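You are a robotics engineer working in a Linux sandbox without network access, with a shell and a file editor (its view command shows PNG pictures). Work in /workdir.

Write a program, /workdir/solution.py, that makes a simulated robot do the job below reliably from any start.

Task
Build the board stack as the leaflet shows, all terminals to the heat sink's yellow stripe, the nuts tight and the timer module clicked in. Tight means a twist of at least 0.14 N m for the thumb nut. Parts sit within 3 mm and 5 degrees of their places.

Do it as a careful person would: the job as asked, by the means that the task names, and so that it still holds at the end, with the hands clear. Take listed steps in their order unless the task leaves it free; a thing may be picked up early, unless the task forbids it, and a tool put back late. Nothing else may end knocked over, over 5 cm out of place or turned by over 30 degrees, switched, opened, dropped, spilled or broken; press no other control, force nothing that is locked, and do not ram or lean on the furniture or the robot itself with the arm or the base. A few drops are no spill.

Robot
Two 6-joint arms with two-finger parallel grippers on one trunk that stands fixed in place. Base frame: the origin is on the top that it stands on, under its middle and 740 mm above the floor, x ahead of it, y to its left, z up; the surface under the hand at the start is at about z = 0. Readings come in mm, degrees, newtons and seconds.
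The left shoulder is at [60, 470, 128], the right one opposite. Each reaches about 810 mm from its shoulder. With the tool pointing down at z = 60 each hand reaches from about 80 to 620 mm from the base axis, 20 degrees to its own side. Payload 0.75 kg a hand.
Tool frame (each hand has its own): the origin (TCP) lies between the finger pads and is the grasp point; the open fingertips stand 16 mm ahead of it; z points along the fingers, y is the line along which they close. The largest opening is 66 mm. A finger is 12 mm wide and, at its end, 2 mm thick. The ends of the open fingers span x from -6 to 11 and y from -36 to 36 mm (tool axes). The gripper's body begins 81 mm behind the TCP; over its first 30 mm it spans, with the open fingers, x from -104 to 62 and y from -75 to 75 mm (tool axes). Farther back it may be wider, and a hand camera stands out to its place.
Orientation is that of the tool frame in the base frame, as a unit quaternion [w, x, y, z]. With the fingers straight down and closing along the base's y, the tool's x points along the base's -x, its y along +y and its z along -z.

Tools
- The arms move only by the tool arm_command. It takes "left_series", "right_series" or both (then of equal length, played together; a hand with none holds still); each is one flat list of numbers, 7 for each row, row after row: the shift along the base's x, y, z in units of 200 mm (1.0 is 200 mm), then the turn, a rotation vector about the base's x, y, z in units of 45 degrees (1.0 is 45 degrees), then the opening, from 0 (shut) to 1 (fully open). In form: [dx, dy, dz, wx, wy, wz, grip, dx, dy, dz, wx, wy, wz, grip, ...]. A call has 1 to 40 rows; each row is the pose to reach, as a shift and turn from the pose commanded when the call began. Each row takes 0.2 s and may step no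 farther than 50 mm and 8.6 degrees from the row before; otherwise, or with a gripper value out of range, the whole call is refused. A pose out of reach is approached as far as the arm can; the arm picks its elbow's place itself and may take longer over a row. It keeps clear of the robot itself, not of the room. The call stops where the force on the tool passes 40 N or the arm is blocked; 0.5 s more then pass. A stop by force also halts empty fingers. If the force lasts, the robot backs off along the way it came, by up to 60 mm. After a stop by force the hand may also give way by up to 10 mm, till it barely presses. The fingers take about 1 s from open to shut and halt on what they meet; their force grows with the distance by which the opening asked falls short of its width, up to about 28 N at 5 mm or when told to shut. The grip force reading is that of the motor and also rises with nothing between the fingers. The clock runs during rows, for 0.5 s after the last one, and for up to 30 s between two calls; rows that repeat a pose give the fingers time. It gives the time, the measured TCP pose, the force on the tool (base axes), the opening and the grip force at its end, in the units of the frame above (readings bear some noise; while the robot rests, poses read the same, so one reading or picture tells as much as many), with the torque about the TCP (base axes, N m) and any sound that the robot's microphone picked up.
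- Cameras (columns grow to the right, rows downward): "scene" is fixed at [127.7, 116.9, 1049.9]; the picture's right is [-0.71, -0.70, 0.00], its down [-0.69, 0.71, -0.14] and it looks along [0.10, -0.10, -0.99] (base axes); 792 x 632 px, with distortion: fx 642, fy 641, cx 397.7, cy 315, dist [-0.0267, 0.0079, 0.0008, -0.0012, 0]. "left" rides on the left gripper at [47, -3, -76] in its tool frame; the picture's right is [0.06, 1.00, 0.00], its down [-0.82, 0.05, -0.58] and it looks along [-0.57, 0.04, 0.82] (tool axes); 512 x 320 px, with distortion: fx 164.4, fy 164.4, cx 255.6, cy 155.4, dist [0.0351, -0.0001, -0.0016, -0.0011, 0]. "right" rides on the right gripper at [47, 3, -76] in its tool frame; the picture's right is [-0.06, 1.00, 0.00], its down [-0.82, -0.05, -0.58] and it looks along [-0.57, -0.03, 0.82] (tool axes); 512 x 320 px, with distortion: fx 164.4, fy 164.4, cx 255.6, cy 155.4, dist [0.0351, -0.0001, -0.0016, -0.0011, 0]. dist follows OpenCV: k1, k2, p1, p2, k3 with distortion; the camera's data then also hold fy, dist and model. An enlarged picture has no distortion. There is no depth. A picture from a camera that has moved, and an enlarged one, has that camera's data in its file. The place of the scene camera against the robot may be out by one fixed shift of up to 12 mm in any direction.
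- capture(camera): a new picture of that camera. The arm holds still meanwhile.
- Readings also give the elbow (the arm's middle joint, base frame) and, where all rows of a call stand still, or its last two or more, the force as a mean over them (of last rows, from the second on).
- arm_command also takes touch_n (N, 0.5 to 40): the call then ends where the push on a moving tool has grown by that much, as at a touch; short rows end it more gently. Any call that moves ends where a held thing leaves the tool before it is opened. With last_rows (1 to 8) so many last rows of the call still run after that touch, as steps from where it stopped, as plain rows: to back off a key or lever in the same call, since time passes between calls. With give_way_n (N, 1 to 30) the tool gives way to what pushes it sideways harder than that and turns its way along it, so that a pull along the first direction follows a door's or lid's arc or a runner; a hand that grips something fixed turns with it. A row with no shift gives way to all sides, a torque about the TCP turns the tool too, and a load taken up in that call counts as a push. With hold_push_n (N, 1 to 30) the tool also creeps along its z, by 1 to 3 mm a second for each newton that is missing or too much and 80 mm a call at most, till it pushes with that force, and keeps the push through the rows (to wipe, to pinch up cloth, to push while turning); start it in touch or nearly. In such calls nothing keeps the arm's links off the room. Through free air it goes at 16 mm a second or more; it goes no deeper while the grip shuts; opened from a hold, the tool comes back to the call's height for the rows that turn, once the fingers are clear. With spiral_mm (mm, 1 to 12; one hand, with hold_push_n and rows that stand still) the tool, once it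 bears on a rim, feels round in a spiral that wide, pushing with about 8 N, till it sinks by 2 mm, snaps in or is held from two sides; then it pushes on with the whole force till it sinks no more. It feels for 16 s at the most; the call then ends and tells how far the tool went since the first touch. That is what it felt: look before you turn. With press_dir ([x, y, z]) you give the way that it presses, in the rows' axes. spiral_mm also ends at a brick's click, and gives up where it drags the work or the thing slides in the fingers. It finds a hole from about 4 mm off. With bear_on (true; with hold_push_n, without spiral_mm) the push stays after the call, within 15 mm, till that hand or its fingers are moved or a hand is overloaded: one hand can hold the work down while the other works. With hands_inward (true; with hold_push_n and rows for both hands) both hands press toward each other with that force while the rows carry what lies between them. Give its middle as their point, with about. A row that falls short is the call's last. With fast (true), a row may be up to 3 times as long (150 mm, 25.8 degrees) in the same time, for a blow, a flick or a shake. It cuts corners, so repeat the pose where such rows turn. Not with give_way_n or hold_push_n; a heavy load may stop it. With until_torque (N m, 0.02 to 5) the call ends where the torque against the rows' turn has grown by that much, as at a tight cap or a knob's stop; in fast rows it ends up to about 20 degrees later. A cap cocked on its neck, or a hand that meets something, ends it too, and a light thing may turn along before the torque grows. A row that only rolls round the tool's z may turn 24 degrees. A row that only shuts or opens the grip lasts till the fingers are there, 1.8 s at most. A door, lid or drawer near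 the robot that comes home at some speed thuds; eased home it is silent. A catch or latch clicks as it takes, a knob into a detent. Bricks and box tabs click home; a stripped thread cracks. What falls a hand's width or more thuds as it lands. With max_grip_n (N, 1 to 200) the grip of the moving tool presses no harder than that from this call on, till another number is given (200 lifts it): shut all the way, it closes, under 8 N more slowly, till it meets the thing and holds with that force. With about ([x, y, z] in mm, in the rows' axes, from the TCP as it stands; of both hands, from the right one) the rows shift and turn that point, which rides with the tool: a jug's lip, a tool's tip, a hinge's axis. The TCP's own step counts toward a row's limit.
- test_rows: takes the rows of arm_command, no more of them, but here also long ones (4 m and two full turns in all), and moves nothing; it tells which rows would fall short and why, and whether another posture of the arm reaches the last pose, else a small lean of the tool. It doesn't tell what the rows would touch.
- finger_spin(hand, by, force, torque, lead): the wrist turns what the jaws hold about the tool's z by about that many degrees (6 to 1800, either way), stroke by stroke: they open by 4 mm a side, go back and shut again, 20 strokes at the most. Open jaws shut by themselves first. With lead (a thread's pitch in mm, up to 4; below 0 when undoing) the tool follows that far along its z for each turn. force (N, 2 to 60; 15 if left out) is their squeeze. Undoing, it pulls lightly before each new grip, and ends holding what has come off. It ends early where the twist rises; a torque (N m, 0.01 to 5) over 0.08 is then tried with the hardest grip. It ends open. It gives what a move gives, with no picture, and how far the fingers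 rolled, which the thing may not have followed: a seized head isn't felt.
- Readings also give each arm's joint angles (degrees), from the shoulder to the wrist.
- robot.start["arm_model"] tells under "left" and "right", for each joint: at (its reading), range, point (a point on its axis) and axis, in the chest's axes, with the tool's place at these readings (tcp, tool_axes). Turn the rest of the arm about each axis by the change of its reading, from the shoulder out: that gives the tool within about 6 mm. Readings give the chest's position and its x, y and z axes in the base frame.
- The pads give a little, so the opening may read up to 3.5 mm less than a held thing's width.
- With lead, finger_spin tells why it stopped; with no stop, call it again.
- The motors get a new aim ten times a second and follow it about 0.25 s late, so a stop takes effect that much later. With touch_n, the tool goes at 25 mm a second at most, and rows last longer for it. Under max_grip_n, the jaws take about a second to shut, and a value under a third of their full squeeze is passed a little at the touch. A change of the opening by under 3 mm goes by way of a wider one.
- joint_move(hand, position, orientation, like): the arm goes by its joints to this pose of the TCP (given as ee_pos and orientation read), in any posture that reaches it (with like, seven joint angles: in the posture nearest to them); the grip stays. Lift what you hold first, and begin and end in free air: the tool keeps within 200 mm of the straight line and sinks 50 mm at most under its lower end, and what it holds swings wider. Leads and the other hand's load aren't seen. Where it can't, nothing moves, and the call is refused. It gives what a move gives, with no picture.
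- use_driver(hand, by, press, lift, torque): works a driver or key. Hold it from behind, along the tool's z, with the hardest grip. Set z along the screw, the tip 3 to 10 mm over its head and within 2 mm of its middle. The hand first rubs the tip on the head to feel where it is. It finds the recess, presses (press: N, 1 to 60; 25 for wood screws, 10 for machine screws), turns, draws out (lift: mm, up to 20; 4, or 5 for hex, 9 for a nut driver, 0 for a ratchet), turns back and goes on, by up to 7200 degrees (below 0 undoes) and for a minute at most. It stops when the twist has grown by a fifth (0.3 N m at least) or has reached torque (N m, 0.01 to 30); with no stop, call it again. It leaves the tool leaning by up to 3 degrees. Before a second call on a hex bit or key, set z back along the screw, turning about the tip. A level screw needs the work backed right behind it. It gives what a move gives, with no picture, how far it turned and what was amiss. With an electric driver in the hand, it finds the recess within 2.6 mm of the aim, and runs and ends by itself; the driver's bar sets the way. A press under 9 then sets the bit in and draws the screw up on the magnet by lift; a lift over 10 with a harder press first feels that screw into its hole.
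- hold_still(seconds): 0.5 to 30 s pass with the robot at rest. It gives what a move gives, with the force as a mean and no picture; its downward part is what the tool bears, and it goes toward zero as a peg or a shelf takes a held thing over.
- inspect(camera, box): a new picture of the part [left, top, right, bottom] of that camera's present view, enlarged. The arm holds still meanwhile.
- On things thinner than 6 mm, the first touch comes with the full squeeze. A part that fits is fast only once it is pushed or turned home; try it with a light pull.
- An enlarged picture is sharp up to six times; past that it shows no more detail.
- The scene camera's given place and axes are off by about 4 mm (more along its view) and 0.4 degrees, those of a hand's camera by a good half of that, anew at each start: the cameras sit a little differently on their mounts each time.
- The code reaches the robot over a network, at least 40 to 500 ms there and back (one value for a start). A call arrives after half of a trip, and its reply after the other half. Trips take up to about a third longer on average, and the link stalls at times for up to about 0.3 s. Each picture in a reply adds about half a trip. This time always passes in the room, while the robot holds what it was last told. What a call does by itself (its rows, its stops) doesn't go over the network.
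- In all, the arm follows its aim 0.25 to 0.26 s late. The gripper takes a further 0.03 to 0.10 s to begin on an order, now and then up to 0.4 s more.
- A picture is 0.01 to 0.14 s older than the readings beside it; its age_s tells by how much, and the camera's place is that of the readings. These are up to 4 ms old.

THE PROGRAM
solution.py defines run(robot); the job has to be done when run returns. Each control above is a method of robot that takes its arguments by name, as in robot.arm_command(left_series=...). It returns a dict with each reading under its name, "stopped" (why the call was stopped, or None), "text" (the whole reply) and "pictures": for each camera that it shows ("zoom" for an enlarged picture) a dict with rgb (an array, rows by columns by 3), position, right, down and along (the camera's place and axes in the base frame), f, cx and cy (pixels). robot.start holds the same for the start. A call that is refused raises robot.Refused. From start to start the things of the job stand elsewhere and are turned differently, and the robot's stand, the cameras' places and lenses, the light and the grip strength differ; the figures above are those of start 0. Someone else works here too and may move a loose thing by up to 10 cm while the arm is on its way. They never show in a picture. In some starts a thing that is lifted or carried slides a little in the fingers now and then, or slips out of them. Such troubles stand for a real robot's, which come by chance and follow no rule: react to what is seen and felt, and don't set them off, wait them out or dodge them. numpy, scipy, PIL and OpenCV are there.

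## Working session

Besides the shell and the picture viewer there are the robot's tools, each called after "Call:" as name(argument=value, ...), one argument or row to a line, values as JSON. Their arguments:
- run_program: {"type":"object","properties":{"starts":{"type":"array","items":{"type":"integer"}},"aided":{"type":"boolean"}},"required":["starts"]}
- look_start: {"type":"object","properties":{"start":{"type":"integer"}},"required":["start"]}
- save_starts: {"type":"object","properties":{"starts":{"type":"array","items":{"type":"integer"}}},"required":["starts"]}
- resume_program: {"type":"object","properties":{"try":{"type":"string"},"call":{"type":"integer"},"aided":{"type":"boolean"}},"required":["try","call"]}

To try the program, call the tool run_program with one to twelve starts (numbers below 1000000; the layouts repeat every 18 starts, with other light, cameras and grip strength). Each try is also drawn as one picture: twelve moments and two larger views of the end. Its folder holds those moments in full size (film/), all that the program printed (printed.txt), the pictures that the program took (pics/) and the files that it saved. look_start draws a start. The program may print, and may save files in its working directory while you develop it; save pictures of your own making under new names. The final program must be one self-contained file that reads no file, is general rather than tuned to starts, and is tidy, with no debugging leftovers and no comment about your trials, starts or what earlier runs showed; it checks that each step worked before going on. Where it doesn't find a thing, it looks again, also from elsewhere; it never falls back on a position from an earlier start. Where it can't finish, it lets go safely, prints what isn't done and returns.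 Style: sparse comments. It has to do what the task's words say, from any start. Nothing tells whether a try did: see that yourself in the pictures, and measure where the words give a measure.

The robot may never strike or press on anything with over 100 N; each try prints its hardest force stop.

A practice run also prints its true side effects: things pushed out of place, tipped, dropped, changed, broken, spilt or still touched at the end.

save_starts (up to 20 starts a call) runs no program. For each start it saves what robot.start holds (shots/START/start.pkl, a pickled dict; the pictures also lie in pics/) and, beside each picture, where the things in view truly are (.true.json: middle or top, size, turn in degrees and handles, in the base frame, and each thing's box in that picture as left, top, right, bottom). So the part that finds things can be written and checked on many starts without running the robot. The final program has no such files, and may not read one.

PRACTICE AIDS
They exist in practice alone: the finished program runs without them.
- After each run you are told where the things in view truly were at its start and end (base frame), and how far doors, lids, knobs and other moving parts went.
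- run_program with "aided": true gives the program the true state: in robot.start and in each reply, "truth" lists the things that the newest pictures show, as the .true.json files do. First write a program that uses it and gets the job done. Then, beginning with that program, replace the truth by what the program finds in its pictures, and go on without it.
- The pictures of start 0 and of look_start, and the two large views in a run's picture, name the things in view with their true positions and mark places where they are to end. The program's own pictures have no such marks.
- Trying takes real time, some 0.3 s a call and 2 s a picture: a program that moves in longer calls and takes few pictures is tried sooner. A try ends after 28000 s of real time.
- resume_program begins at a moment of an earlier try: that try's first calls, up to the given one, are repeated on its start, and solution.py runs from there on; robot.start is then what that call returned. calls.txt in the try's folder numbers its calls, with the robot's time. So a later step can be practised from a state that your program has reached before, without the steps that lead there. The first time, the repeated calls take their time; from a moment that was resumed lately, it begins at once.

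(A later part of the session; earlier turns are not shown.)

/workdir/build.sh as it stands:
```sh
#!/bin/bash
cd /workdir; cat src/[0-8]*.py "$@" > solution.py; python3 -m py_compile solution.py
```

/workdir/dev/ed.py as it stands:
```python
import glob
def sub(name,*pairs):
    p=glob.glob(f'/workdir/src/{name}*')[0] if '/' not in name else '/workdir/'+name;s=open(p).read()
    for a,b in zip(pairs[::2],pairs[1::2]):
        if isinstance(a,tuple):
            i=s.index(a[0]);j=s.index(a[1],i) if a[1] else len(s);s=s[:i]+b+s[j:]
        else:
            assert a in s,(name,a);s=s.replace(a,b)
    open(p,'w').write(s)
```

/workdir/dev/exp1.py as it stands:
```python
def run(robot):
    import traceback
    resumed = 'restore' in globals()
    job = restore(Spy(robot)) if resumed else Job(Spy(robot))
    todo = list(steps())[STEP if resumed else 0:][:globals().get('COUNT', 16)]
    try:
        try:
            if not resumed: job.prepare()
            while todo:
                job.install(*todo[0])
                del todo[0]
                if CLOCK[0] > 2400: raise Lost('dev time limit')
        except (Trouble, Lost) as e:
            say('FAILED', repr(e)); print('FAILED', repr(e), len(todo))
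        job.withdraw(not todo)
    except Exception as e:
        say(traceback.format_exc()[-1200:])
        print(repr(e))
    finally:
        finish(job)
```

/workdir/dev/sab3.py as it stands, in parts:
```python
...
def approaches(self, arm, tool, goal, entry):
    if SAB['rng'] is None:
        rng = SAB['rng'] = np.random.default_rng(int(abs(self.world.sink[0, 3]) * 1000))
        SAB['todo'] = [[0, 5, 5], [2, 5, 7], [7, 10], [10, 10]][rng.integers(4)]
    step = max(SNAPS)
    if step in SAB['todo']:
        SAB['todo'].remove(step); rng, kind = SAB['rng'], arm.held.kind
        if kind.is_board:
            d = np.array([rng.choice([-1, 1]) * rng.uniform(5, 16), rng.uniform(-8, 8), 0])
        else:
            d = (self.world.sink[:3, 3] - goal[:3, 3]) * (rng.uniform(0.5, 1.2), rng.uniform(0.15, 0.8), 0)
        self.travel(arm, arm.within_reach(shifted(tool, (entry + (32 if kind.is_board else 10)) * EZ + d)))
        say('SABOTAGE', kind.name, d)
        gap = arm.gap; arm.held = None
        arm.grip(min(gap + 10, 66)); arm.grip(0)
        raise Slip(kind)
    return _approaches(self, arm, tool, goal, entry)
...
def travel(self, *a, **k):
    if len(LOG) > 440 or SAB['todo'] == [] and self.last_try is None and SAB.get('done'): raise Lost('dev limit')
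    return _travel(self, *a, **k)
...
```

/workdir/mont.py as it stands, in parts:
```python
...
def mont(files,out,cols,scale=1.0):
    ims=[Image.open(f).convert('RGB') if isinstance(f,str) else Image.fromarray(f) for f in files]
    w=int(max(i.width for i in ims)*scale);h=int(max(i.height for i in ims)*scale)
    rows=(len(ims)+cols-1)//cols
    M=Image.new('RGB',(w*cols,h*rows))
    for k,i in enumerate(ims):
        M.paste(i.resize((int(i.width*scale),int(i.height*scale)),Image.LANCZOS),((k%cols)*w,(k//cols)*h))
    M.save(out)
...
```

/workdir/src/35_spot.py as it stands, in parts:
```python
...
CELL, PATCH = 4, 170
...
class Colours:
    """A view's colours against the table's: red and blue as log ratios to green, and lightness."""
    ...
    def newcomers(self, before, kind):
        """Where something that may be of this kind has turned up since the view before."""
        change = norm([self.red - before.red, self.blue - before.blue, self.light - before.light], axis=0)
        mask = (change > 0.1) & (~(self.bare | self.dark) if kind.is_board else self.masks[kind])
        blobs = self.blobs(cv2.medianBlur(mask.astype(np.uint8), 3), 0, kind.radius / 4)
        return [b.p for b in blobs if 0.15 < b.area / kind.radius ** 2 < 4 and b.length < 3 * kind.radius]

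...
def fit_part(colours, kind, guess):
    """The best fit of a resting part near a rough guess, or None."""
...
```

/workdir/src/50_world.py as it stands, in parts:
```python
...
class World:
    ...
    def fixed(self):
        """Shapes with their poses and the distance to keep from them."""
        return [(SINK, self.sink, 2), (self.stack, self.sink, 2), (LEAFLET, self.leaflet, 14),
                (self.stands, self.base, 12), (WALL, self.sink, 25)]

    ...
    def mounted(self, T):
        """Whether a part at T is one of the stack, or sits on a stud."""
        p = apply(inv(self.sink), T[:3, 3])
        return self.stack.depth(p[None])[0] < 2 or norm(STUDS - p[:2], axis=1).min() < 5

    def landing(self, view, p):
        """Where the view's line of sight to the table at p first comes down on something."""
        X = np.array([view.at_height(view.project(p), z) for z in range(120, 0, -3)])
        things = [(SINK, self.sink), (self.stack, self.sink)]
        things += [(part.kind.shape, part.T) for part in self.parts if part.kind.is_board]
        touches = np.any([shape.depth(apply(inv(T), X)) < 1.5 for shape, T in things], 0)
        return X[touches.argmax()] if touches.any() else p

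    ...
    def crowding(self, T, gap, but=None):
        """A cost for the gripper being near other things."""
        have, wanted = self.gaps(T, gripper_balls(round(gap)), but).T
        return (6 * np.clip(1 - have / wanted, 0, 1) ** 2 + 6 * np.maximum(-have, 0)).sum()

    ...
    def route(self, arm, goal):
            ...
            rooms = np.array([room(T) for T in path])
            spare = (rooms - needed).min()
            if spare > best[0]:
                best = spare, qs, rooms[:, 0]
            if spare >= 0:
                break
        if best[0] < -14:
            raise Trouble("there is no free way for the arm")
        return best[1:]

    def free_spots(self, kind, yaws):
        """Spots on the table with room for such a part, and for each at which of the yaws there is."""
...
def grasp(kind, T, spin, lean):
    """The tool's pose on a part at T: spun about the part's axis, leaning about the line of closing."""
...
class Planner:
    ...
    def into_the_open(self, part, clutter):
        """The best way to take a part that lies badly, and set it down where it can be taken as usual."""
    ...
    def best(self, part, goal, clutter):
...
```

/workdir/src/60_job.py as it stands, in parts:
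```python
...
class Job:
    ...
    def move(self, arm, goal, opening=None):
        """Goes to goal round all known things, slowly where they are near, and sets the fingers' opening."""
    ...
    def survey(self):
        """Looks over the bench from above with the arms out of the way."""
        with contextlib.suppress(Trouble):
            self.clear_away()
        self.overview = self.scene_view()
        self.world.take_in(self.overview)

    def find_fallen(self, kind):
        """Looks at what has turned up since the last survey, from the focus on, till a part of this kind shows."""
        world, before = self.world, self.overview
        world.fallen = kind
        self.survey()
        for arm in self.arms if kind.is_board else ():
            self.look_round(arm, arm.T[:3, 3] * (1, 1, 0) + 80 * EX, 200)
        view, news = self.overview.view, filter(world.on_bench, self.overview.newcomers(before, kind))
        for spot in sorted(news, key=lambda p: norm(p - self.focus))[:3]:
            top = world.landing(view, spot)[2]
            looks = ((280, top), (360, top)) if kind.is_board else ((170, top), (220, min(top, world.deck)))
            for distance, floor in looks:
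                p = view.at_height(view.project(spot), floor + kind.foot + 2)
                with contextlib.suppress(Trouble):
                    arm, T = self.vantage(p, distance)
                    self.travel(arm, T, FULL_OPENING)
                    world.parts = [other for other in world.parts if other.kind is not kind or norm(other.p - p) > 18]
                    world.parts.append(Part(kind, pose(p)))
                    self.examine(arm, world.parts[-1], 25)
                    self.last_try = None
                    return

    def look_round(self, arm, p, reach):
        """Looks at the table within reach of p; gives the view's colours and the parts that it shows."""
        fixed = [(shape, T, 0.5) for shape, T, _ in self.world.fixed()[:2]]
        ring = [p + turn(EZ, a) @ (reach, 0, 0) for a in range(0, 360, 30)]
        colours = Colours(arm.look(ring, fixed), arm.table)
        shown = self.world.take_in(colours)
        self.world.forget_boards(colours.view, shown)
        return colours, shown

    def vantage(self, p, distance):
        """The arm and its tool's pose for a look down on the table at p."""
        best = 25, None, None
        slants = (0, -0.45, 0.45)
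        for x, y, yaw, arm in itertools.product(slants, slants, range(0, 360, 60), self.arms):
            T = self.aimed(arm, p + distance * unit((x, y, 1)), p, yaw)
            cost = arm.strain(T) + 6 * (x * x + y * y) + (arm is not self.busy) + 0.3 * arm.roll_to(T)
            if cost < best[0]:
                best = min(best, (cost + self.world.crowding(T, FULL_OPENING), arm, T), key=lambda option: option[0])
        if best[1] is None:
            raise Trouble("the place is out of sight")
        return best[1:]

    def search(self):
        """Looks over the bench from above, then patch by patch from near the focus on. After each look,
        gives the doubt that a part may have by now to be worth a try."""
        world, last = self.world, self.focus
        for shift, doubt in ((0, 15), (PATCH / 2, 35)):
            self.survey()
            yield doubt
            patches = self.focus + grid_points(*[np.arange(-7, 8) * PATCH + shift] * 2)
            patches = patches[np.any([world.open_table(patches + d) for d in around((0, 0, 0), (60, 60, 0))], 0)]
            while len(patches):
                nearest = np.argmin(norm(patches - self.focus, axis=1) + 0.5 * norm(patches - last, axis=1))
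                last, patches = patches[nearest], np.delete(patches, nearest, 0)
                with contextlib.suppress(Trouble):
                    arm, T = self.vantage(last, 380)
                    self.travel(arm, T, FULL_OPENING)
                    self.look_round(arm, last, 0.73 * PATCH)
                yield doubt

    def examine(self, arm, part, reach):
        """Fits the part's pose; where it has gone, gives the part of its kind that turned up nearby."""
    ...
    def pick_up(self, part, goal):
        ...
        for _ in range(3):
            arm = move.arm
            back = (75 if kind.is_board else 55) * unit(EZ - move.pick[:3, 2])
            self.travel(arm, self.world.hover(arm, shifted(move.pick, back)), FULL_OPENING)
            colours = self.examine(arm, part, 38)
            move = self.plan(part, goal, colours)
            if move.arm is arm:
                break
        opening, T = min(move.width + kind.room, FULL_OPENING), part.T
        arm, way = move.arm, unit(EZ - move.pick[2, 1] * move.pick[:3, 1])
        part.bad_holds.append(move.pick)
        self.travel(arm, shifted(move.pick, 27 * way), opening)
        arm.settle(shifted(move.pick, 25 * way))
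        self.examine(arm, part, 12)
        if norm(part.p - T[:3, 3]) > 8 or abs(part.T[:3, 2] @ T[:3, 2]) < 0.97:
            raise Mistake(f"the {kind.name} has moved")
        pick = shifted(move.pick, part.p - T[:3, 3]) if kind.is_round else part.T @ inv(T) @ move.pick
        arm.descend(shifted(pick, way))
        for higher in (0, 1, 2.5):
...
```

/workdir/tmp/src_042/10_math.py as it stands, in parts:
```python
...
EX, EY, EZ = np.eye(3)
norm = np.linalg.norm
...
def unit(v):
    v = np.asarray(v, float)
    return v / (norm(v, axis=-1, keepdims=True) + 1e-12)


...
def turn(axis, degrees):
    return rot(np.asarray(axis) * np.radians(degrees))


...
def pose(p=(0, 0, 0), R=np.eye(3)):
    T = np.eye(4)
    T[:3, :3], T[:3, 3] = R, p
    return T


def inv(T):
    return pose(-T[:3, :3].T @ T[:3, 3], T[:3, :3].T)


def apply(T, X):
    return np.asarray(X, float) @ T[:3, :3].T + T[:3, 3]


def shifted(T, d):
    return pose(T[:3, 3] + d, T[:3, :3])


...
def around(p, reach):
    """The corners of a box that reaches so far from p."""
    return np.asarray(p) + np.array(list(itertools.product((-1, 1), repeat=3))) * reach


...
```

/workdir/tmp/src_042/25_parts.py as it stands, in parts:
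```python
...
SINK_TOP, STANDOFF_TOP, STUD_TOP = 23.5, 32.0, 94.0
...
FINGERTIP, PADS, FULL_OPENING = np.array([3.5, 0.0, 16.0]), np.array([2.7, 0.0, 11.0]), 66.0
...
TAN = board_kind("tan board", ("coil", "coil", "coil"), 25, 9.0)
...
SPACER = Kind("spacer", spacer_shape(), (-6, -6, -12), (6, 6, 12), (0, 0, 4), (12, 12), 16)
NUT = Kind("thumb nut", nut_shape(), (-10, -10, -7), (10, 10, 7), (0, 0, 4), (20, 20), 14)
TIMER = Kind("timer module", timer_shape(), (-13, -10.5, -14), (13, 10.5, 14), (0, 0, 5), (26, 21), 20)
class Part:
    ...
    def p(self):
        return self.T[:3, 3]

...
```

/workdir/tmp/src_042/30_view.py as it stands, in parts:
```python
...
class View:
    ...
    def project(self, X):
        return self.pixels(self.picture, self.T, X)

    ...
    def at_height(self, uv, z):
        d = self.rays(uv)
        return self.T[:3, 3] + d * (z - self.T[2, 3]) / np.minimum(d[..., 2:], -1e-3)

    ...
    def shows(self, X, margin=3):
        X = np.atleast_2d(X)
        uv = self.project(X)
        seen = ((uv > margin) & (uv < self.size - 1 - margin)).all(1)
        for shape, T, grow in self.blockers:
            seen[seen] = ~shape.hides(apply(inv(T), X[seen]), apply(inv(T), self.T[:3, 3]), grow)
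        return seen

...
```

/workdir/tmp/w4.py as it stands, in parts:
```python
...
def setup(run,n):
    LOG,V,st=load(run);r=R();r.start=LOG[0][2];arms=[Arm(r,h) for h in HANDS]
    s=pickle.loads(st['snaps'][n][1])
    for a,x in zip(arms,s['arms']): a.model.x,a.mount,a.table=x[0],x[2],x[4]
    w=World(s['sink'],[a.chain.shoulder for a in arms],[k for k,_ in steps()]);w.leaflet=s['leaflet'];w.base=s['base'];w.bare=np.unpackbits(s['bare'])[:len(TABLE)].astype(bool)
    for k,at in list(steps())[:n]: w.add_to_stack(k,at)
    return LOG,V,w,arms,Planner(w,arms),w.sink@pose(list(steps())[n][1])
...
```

```bash
cd /workdir && sed -n '/^class Wrench/,$p' src/45_arm.py; python3 - <<'E'
import sys;sys.path.insert(0,'dev')
from ed import sub
sub('60',('''    def find_fallen(self, kind):''','''    def look_round('''),'''    def shows(self, part, distance):
        """Goes to look whether a part is where it is guessed to be."""
        try:
            self.examine(self.go_over(part.p, distance), part, 25)
        except Trouble:
            return False
        self.last_try = None
        return True

    def find_on_stack(self, kind):
        """Looks whether a loose part of this kind lies on the studs or on the top board."""
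        world, deck = self.world, self.world.sink[:3, 3] + self.world.deck * EZ
        if kind.is_board:
            return self.shows(Part(kind, shifted(world.sink, STUD_TOP * EZ)), 280)
        with contextlib.suppress(Trouble):
            colours, _ = self.look_round(self.go_over(deck, 260), deck, 85)
            guesses = [pose(p) for p in colours.spots(colours.masks[kind], kind, deck[2] + kind.foot + 2)]
            return any(self.shows(Part(kind, T), 170) for T in guesses if world.over_deck(T) and not world.mounted(T))
        return False

    def find_fallen(self, kind):
        """Looks on the stack, then at what has turned up since the last survey, till a part of this kind shows."""
        world, before = self.world, self.overview
        world.fallen = kind
        self.survey()
        for arm in self.arms if kind.is_board else ():
            self.look_round(arm, arm.T[:3, 3] * (1, 1, 0) + 80 * EX, 200)
        if norm(self.focus - world.sink[:3, 3]) < 200 and self.find_on_stack(kind):
            return
        view, news = self.overview.view, filter(world.on_bench, self.overview.newcomers(before, kind))
        for spot in sorted(news, key=lambda p: norm(p - self.focus))[:3]:
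            top = world.landing(view, spot)[2]
            looks = ((280, top), (360, top)) if kind.is_board else ((170, top), (220, min(top, world.deck)))
            for distance, floor in looks:
                part = Part(kind, pose(view.at_height(view.project(spot), floor + kind.foot + 2)))
                world.parts = [p for p in world.parts if p.kind is not kind or norm(p.p - part.p) > 18] + [part]
                if self.shows(part, distance):
                    return

''',
'''    def vantage(self, p, distance):
        """The arm and its tool's pose for a look down on the table at p."""
''','''    def go_over(self, p, distance):
        """Brings the handier arm's camera to look down on p; gives that arm."""
''','''        return best[1:]

    def search''','''        self.travel(*best[1:], FULL_OPENING)
        return best[1]

    def search''','''                    arm, T = self.vantage(last, 380)
                    self.travel(arm, T, FULL_OPENING)
                    self.look_round(arm, last, 0.73 * PATCH)
''','''                    self.look_round(self.go_over(last, 380), last, 0.73 * PATCH)
''','''            yield doubt
            patches = self.focus''','''            yield doubt
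            if world.fallen in world.loose and self.find_on_stack(world.fallen):
                yield doubt
            patches = self.focus''',
'''        opening, T = min(move.width + kind.room, FULL_OPENING), part.T
        arm, way = move.arm, unit(EZ - move.pick[2, 1] * move.pick[:3, 1])
''','''        openings = [min(move.width + share * kind.room, FULL_OPENING) for share in (1, 0.7, 0.45)]
        opening = min(openings, key=lambda gap: self.world.crowding(move.pick, gap, part) - gap)
        arm, T, way = move.arm, part.T, unit(EZ - move.pick[2, 1] * move.pick[:3, 1])
''')
sub('35','''        blobs = self.blobs(cv2.medianBlur(mask.astype(np.uint8), 3), 0, kind.radius / 4)
''','''        return self.spots(mask, kind, 0)

    def spots(self, mask, kind, z):
        """The places, taken at this height, of the mask's blobs that are about as big as such a part."""
        blobs = self.blobs(cv2.medianBlur(mask.astype(np.uint8), 3), z, kind.radius / 4)
''')
sub('50','''    def landing(self''','''    def over_deck(self, T):
        return (np.abs(apply(inv(self.sink), T[:3, 3])[:2]) < TAN.hull.max(0)[:2]).all()

    def landing(self''')
E
grep -n "vantage" -r src dev/*.py | head
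```

```text
class Wrench:
    """The fingers round a thumb nut, turning about its stud in strokes that keep off the board's fittings."""

    REACH, LOOSE, LIGHT, FIRM = 45, 26.0, 17.5, 13.0

    def __init__(self, arm, seat, flip):
        self.arm, self.axis = arm, seat @ pose(4 * EZ, turn(EZ, flip) @ DOWN)
        # The tool leans so that the wrist lies on the stud's axis: shoulder and elbow then stand still.
        pads, wrist = np.array([3.2, 0, 13]), apply(inv(arm.model.tip), -arm.chain.length[2] * EZ)
        self.hold = pose(R=swing(unit(pads - wrist), EZ)) @ pose(-pads)

    def at(self, degrees):
        return self.axis @ pose(R=turn(EZ, degrees)) @ self.hold

    def sweep(self, plan, **options):
        """Goes by rows of angle and opening; tells why the call stopped, if it did."""
        angles, openings = zip(*plan)
        stopped = self.arm.play([self.arm.model.angles(self.at(a)) for a in angles], openings, fast=True, **options)
        if self.arm.gap < min(openings[-1], self.LIGHT) + 0.7:
            raise Trouble("the fingers lost the thumb nut")
        return stopped

    def engage(self):
        self.arm.settle(shifted(self.at(self.REACH), 20 * EZ))
        self.arm.descend(self.at(self.REACH))
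        self.arm.settle(self.at(self.REACH))

    def recentre(self):
        """Sets the fingers anew if they have wandered; tells the angle at which they stand."""
        now = np.clip(heading((inv(self.axis) @ self.arm.T)[:3, 0]), -self.REACH, self.REACH)
        if self.arm.miss(self.at(now), (2.4, 2.4, 3)) > 1:
            self.arm.grip(self.LOOSE + 4)
            self.arm.reach(self.at(now), (1.3, 1.3, 2.2))
        return now

    def run_down(self, turns):
        """Spins the nut with a light grip, stopping well short of so many turns."""
        back = np.linspace(self.REACH, -self.REACH, 5)
        for _ in range(int((turns - 1.2) / 0.9)):
            self.recentre()
            if self.sweep(4 * ([(a, self.LOOSE) for a in back] + [(a, self.LIGHT) for a in -back])):
                break

    def take_hold(self, degrees, opening):
        now = self.recentre()
        self.sweep([(a, self.LOOSE) for a in (now, *np.linspace(now, degrees, 5))] + [(degrees, opening)])

    def twist(self):
        """Turns the nut with the firmest grip; gives the twist that it took, less the wrist's friction."""
        self.take_hold(-36, 0)
        readings = [0]
        for a in range(-32, 29, 4):
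            self.sweep([(a, 0)])
            readings.append(self.arm.torque)
            taken = np.mean(sorted(readings)[-2:]) - 0.03
            if taken > 1.7 * TIGHT or self.arm.miss(self.at(a), (3.5, 3.5, 5)) > 1:
                break
        return taken

    def make_tight(self):
        twists = 0
        for _ in range(24):
            self.take_hold(-self.REACH, self.FIRM)
            stroke = [(a, self.FIRM) for a in np.linspace(-self.REACH, self.REACH, 7)[1:]]
            if self.sweep(stroke, until_torque=0.09) or self.arm.torque > 0.12:
                if self.twist() > TIGHT:
                    return True
                twists += 1
                if twists == 6:
                    break
        return False
```

```bash
cd /workdir && python3 - <<'E'
import sys;sys.path.insert(0,'dev')
from ed import sub
sub('60','''        if arm.gap > 2:  # fingers shut on nothing would sweep things aside as they open
''','''        if arm.gap > arm.opening + 2:  # empty fingers stay as they are, so as to push nothing aside
''')
E
./build.sh; python3 dev/lint.py; cat > tmp/w5.py <<'E'
import sys;sys.path.insert(0,'/workdir/tmp')
from w4 import *
ims=[]
def test(run,n,kind,lo,hi,show=False):
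    LOG,V,w,arms,pl,goal=setup(run,n)
    k=0
    for c,v in V.items():
        if not lo<=c<=hi: continue
        eye=apply(inv(w.sink),v.T[:3,3])
        if not v.shows(apply(w.sink,around((0,0,w.deck),(60,25,0)))).mean()>0.7 or norm(eye[:2])>0.6*(eye[2]-w.deck) or eye[2]<200: continue
        arm=[a for a in arms if a.hand==v.m['hand']][0]
        v.blockers+=[(s,T,.5) for s,T,_ in w.fixed()[:2]];col=Colours(v,arm.table)
        gs=[pose(p) for p in col.spots(col.masks[kind],kind,w.deck+kind.foot+2)]
        gs=[T for T in gs if w.over_deck(T) and not w.mounted(T)]
        out=[]
        for T in gs:
            f=fit_part(col,kind,T);out.append((apply(inv(w.sink),T[:3,3]).round(),f and (round(f.share,2),apply(inv(w.sink),f.T[:3,3]).round(),bool(w.mounted(f.T)))))
        print(run,c,eye.round(),*out)
        if show and k<2: 
            im=v.rgb.copy();im[col.masks[kind]]=(255,0,255);ims.append(im)
        k+=1
        if k>2: break
    return w,arms,pl,goal
test('044_start111',7,SPACER,264,320,True)
test('041_start131',7,SPACER,264,300,True)
w,arms,pl,goal=test('044_start109',7,SPACER,219,300,True)
p=Part(SPACER,pose((253.8,82.3,66.5),turn(EZ,-44.4)@turn(EY,90)));p.fitted=True
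for yaw in (-44.4,45.6):
  p.T=pose((253.8,82.3,66.5),turn(EZ,yaw)@turn(EY,90))
  m=pl.best(p,goal,lambda T,g:0);print(m.cost,m.width,[round(w.crowding(m.pick,m.width+g,p),1) for g in (16,11,7,3)])
test('043_start135',3,SPACER,60,125,True)
test('043_start136',8,SPACER,190,260,True)
test('043_start136',13,NUT,290,480,True)
test('043_start136',15,TIMER,290,680,False)
mont(ims,'/workdir/tmp/a.png',4,0.7)
E
python3 tmp/w5.py 2>&1 | sed 's/array//g' | cut -c1-260
```

```text
unused globals ['run']
unused attrs ['__lt__']
unknown attrs ['FIRM', 'LIGHT', 'LOOSE', 'REACH']
long lines 0
041_start131 278 [-46.  -8. 328.] (([ 69., -23.,  74.]), (0.56, ([ 61., -32.,  74.]), False)) (([-10.,  -9.,  74.]), (0.81, ([-15.,  -9.,  68.]), False)) (([-40.,  -7.,  74.]), (0.86, ([-39.,  -8.,  66.]), False)) (([69., 24., 74.]), (0.67, ([62., 29., 72.]), 
041_start131 282 [-47.  -9. 328.]
044_start109 281 [-36.   0. 377.] (([69., 23., 74.]), (0.61, ([63., 22., 72.]), True))
30.85394007541083 12 [np.float64(26.0), np.float64(26.0), np.float64(18.3), np.float64(9.6)]
52.2930674358858 12 [np.float64(46.5), np.float64(37.3), np.float64(24.5), np.float64(21.3)]
043_start135 99 [-78. -69. 209.] (([57., 20., 48.]), (0.66, ([51., 17., 44.]), False)) (([-18.,  22.,  48.]), (0.79, ([-11.,  15.,  47.]), True)) (([-44., -12.,  48.]), (0.7, ([-42., -13.,  49.]), False))
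043_start136 534 [156.  -2. 350.]
```

View /workdir/tmp/a.png

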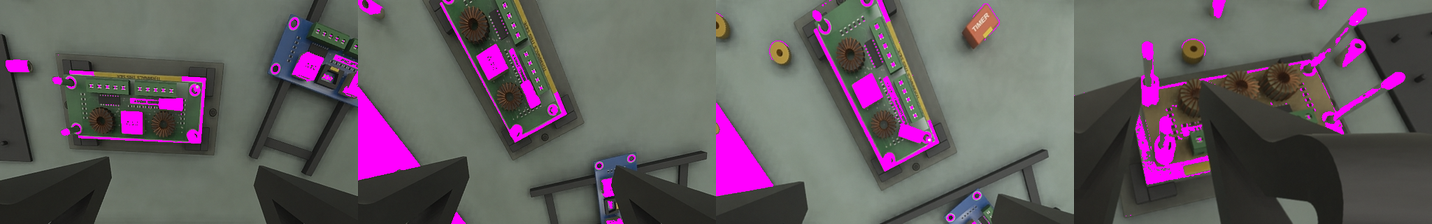

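```bash
cd /workdir && python3 - <<'E'
import sys;sys.path.insert(0,'dev')
from ed import sub
sub('35','''    def blobs(self, mask, z, close=0.0, least=20):''','''    def blobs(self, mask, z, close=0.0, least=20, thick=0):''',
'''((cv2.MORPH_OPEN, 0.8), (cv2.MORPH_CLOSE, close)):''','''((cv2.MORPH_OPEN, 0.8), (cv2.MORPH_CLOSE, close), (cv2.MORPH_OPEN, thick)):''',
'''    def spots(self, mask, kind, z):''','''    def spots(self, mask, kind, z, thick=0):''','''z, kind.radius / 4)''','''z, kind.radius / 4, thick=thick)''')
sub('60','deck[2] + kind.foot + 2)]','deck[2] + kind.foot + 2, 11)]')
E
./build.sh; python3 dev/lint.py; sed -i 's/w.deck+kind.foot+2)\]/w.deck+kind.foot+2,11)]/; s/>0.6\*(eye/>0.8*(eye/; s/eye\[2\]<200/eye[2]<190/' tmp/w5.py; python3 tmp/w5.py 2>&1 | sed 's/array//g' | cut -c1-260
```

```text
unused globals ['run']
unused attrs ['__lt__']
unknown attrs ['FIRM', 'LIGHT', 'LOOSE', 'REACH']
long lines 0
041_start131 278 [-46.  -8. 328.] (([-40.,  -7.,  74.]), (0.95, ([-39.,  -8.,  66.]), False))
041_start131 282 [-47.  -9. 328.] (([-39.,  -7.,  74.]), (0.86, ([-39.,  -6.,  70.]), False))
044_start109 281 [-36.   0. 377.] (([-51.,  -9.,  74.]), (0.92, ([-51.,  -9.,  71.]), False))
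30.85394007541083 12 [np.float64(26.0), np.float64(26.0), np.float64(18.3), np.float64(9.6)]
52.2930674358858 12 [np.float64(46.5), np.float64(37.3), np.float64(24.5), np.float64(21.3)]
043_start135 74 [-124.   19.  193.]
043_start135 99 [-78. -69. 209.] (([-58.,  -6.,  48.]), None)
043_start136 534 [156.  -2. 350.]
```

View /workdir/tmp/a.png

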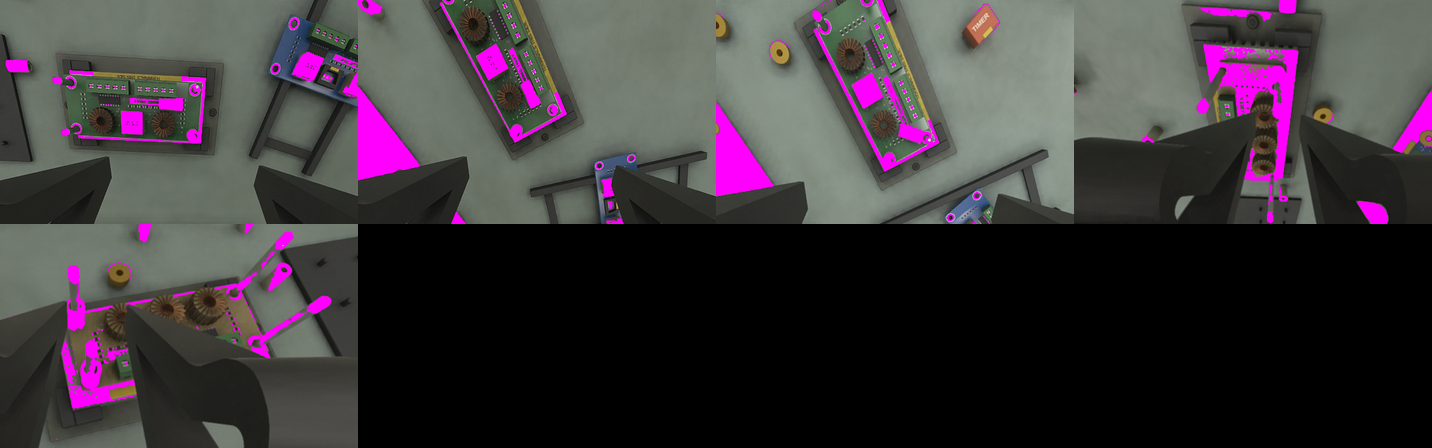

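```bash
cd /workdir && python3 - <<'E'
import sys;sys.path.insert(0,'dev')
from ed import sub
sub('50','''    for spin, lean in itertools.product(kind.spins, range(45, 316, 15)):
        tool = grasp(kind, part.T, spin, lean)
        if tool[2, 2] < -0.85 and abs(tool[2, 1]) < 0.2:
            yield 40 + 30 * tool[2, 2], tool,''','''    for spin, lean, along in itertools.product(kind.spins, range(45, 316, 15), (0, -10, 10) if kind is SPACER else [0]):
        tool = grasp(kind, part.T @ pose(along * EZ), spin, lean)
        if tool[2, 2] < -0.85 and abs(tool[2, 1]) < 0.2:
            yield 40 + 30 * tool[2, 2] + abs(along) / 10, tool,''')
E
./build.sh; python3 dev/lint.py; cat > tmp/w6.py <<'E'
import sys;sys.path.insert(0,'/workdir/tmp')
from w4 import *
LOG,V,w,arms,pl,goal=setup('044_start109',7)
p=Part(SPACER,pose((253.8,82.3,66.5),turn(EZ,-44.4)@turn(EY,90)));p.fitted=True
t=time.time();m=pl.into_the_open(p,lambda T,g:0);print(m.cost,m.width,apply(inv(p.T),apply(m.pick,PADS)),[round(w.crowding(m.pick,m.width+g,p),1) for g in (16,11,7,3)],time.time()-t)
E
python3 tmp/w6.py
python3 - <<'E'
s=open('/workdir/dev/sab3.py').read()
s=s.replace("SAB['todo'] = [[0, 5, 5], [2, 5, 7], [7, 10], [10, 10]][rng.integers(4)]","SAB['todo'] = [[0, 5, 5, 6, 7], [2, 3, 5, 7, 8], [6, 7, 10], [11, 11]][rng.integers(4)]").replace('> 440','> 470')
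open('/workdir/dev/sab3.py','w').write(s)
E
./build.sh dev/hooks.py dev/sab3.py dev/exp1.py; python3 -c "import solution"
```

```text
unused globals ['run']
unused attrs ['__lt__']
unknown attrs ['FIRM', 'LIGHT', 'LOOSE', 'REACH']
long lines 0
44.44560672912773 12 [ -3.23   0.   -12.  ] [np.float64(2.0), np.float64(0.0), np.float64(0.0), np.float64(0.0)] 0.18521547317504883
```

```bash
cd /workdir && sed -i 's/(0, -10, 10) if kind is SPACER else \[0\]/(0, -8, 8) if kind is SPACER else (0,)/' src/50_world.py; ./build.sh; python3 dev/lint.py; python3 tmp/w6.py; ./build.sh dev/hooks.py dev/sab3.py dev/exp1.py
```

```text
unused globals ['run']
unused attrs ['__lt__']
unknown attrs ['FIRM', 'LIGHT', 'LOOSE', 'REACH']
long lines 0
51.30355421201815 12 [ -3.23   0.   -10.  ] [np.float64(9.1), np.float64(1.3), np.float64(0.0), np.float64(0.0)] 0.1790931224822998
```

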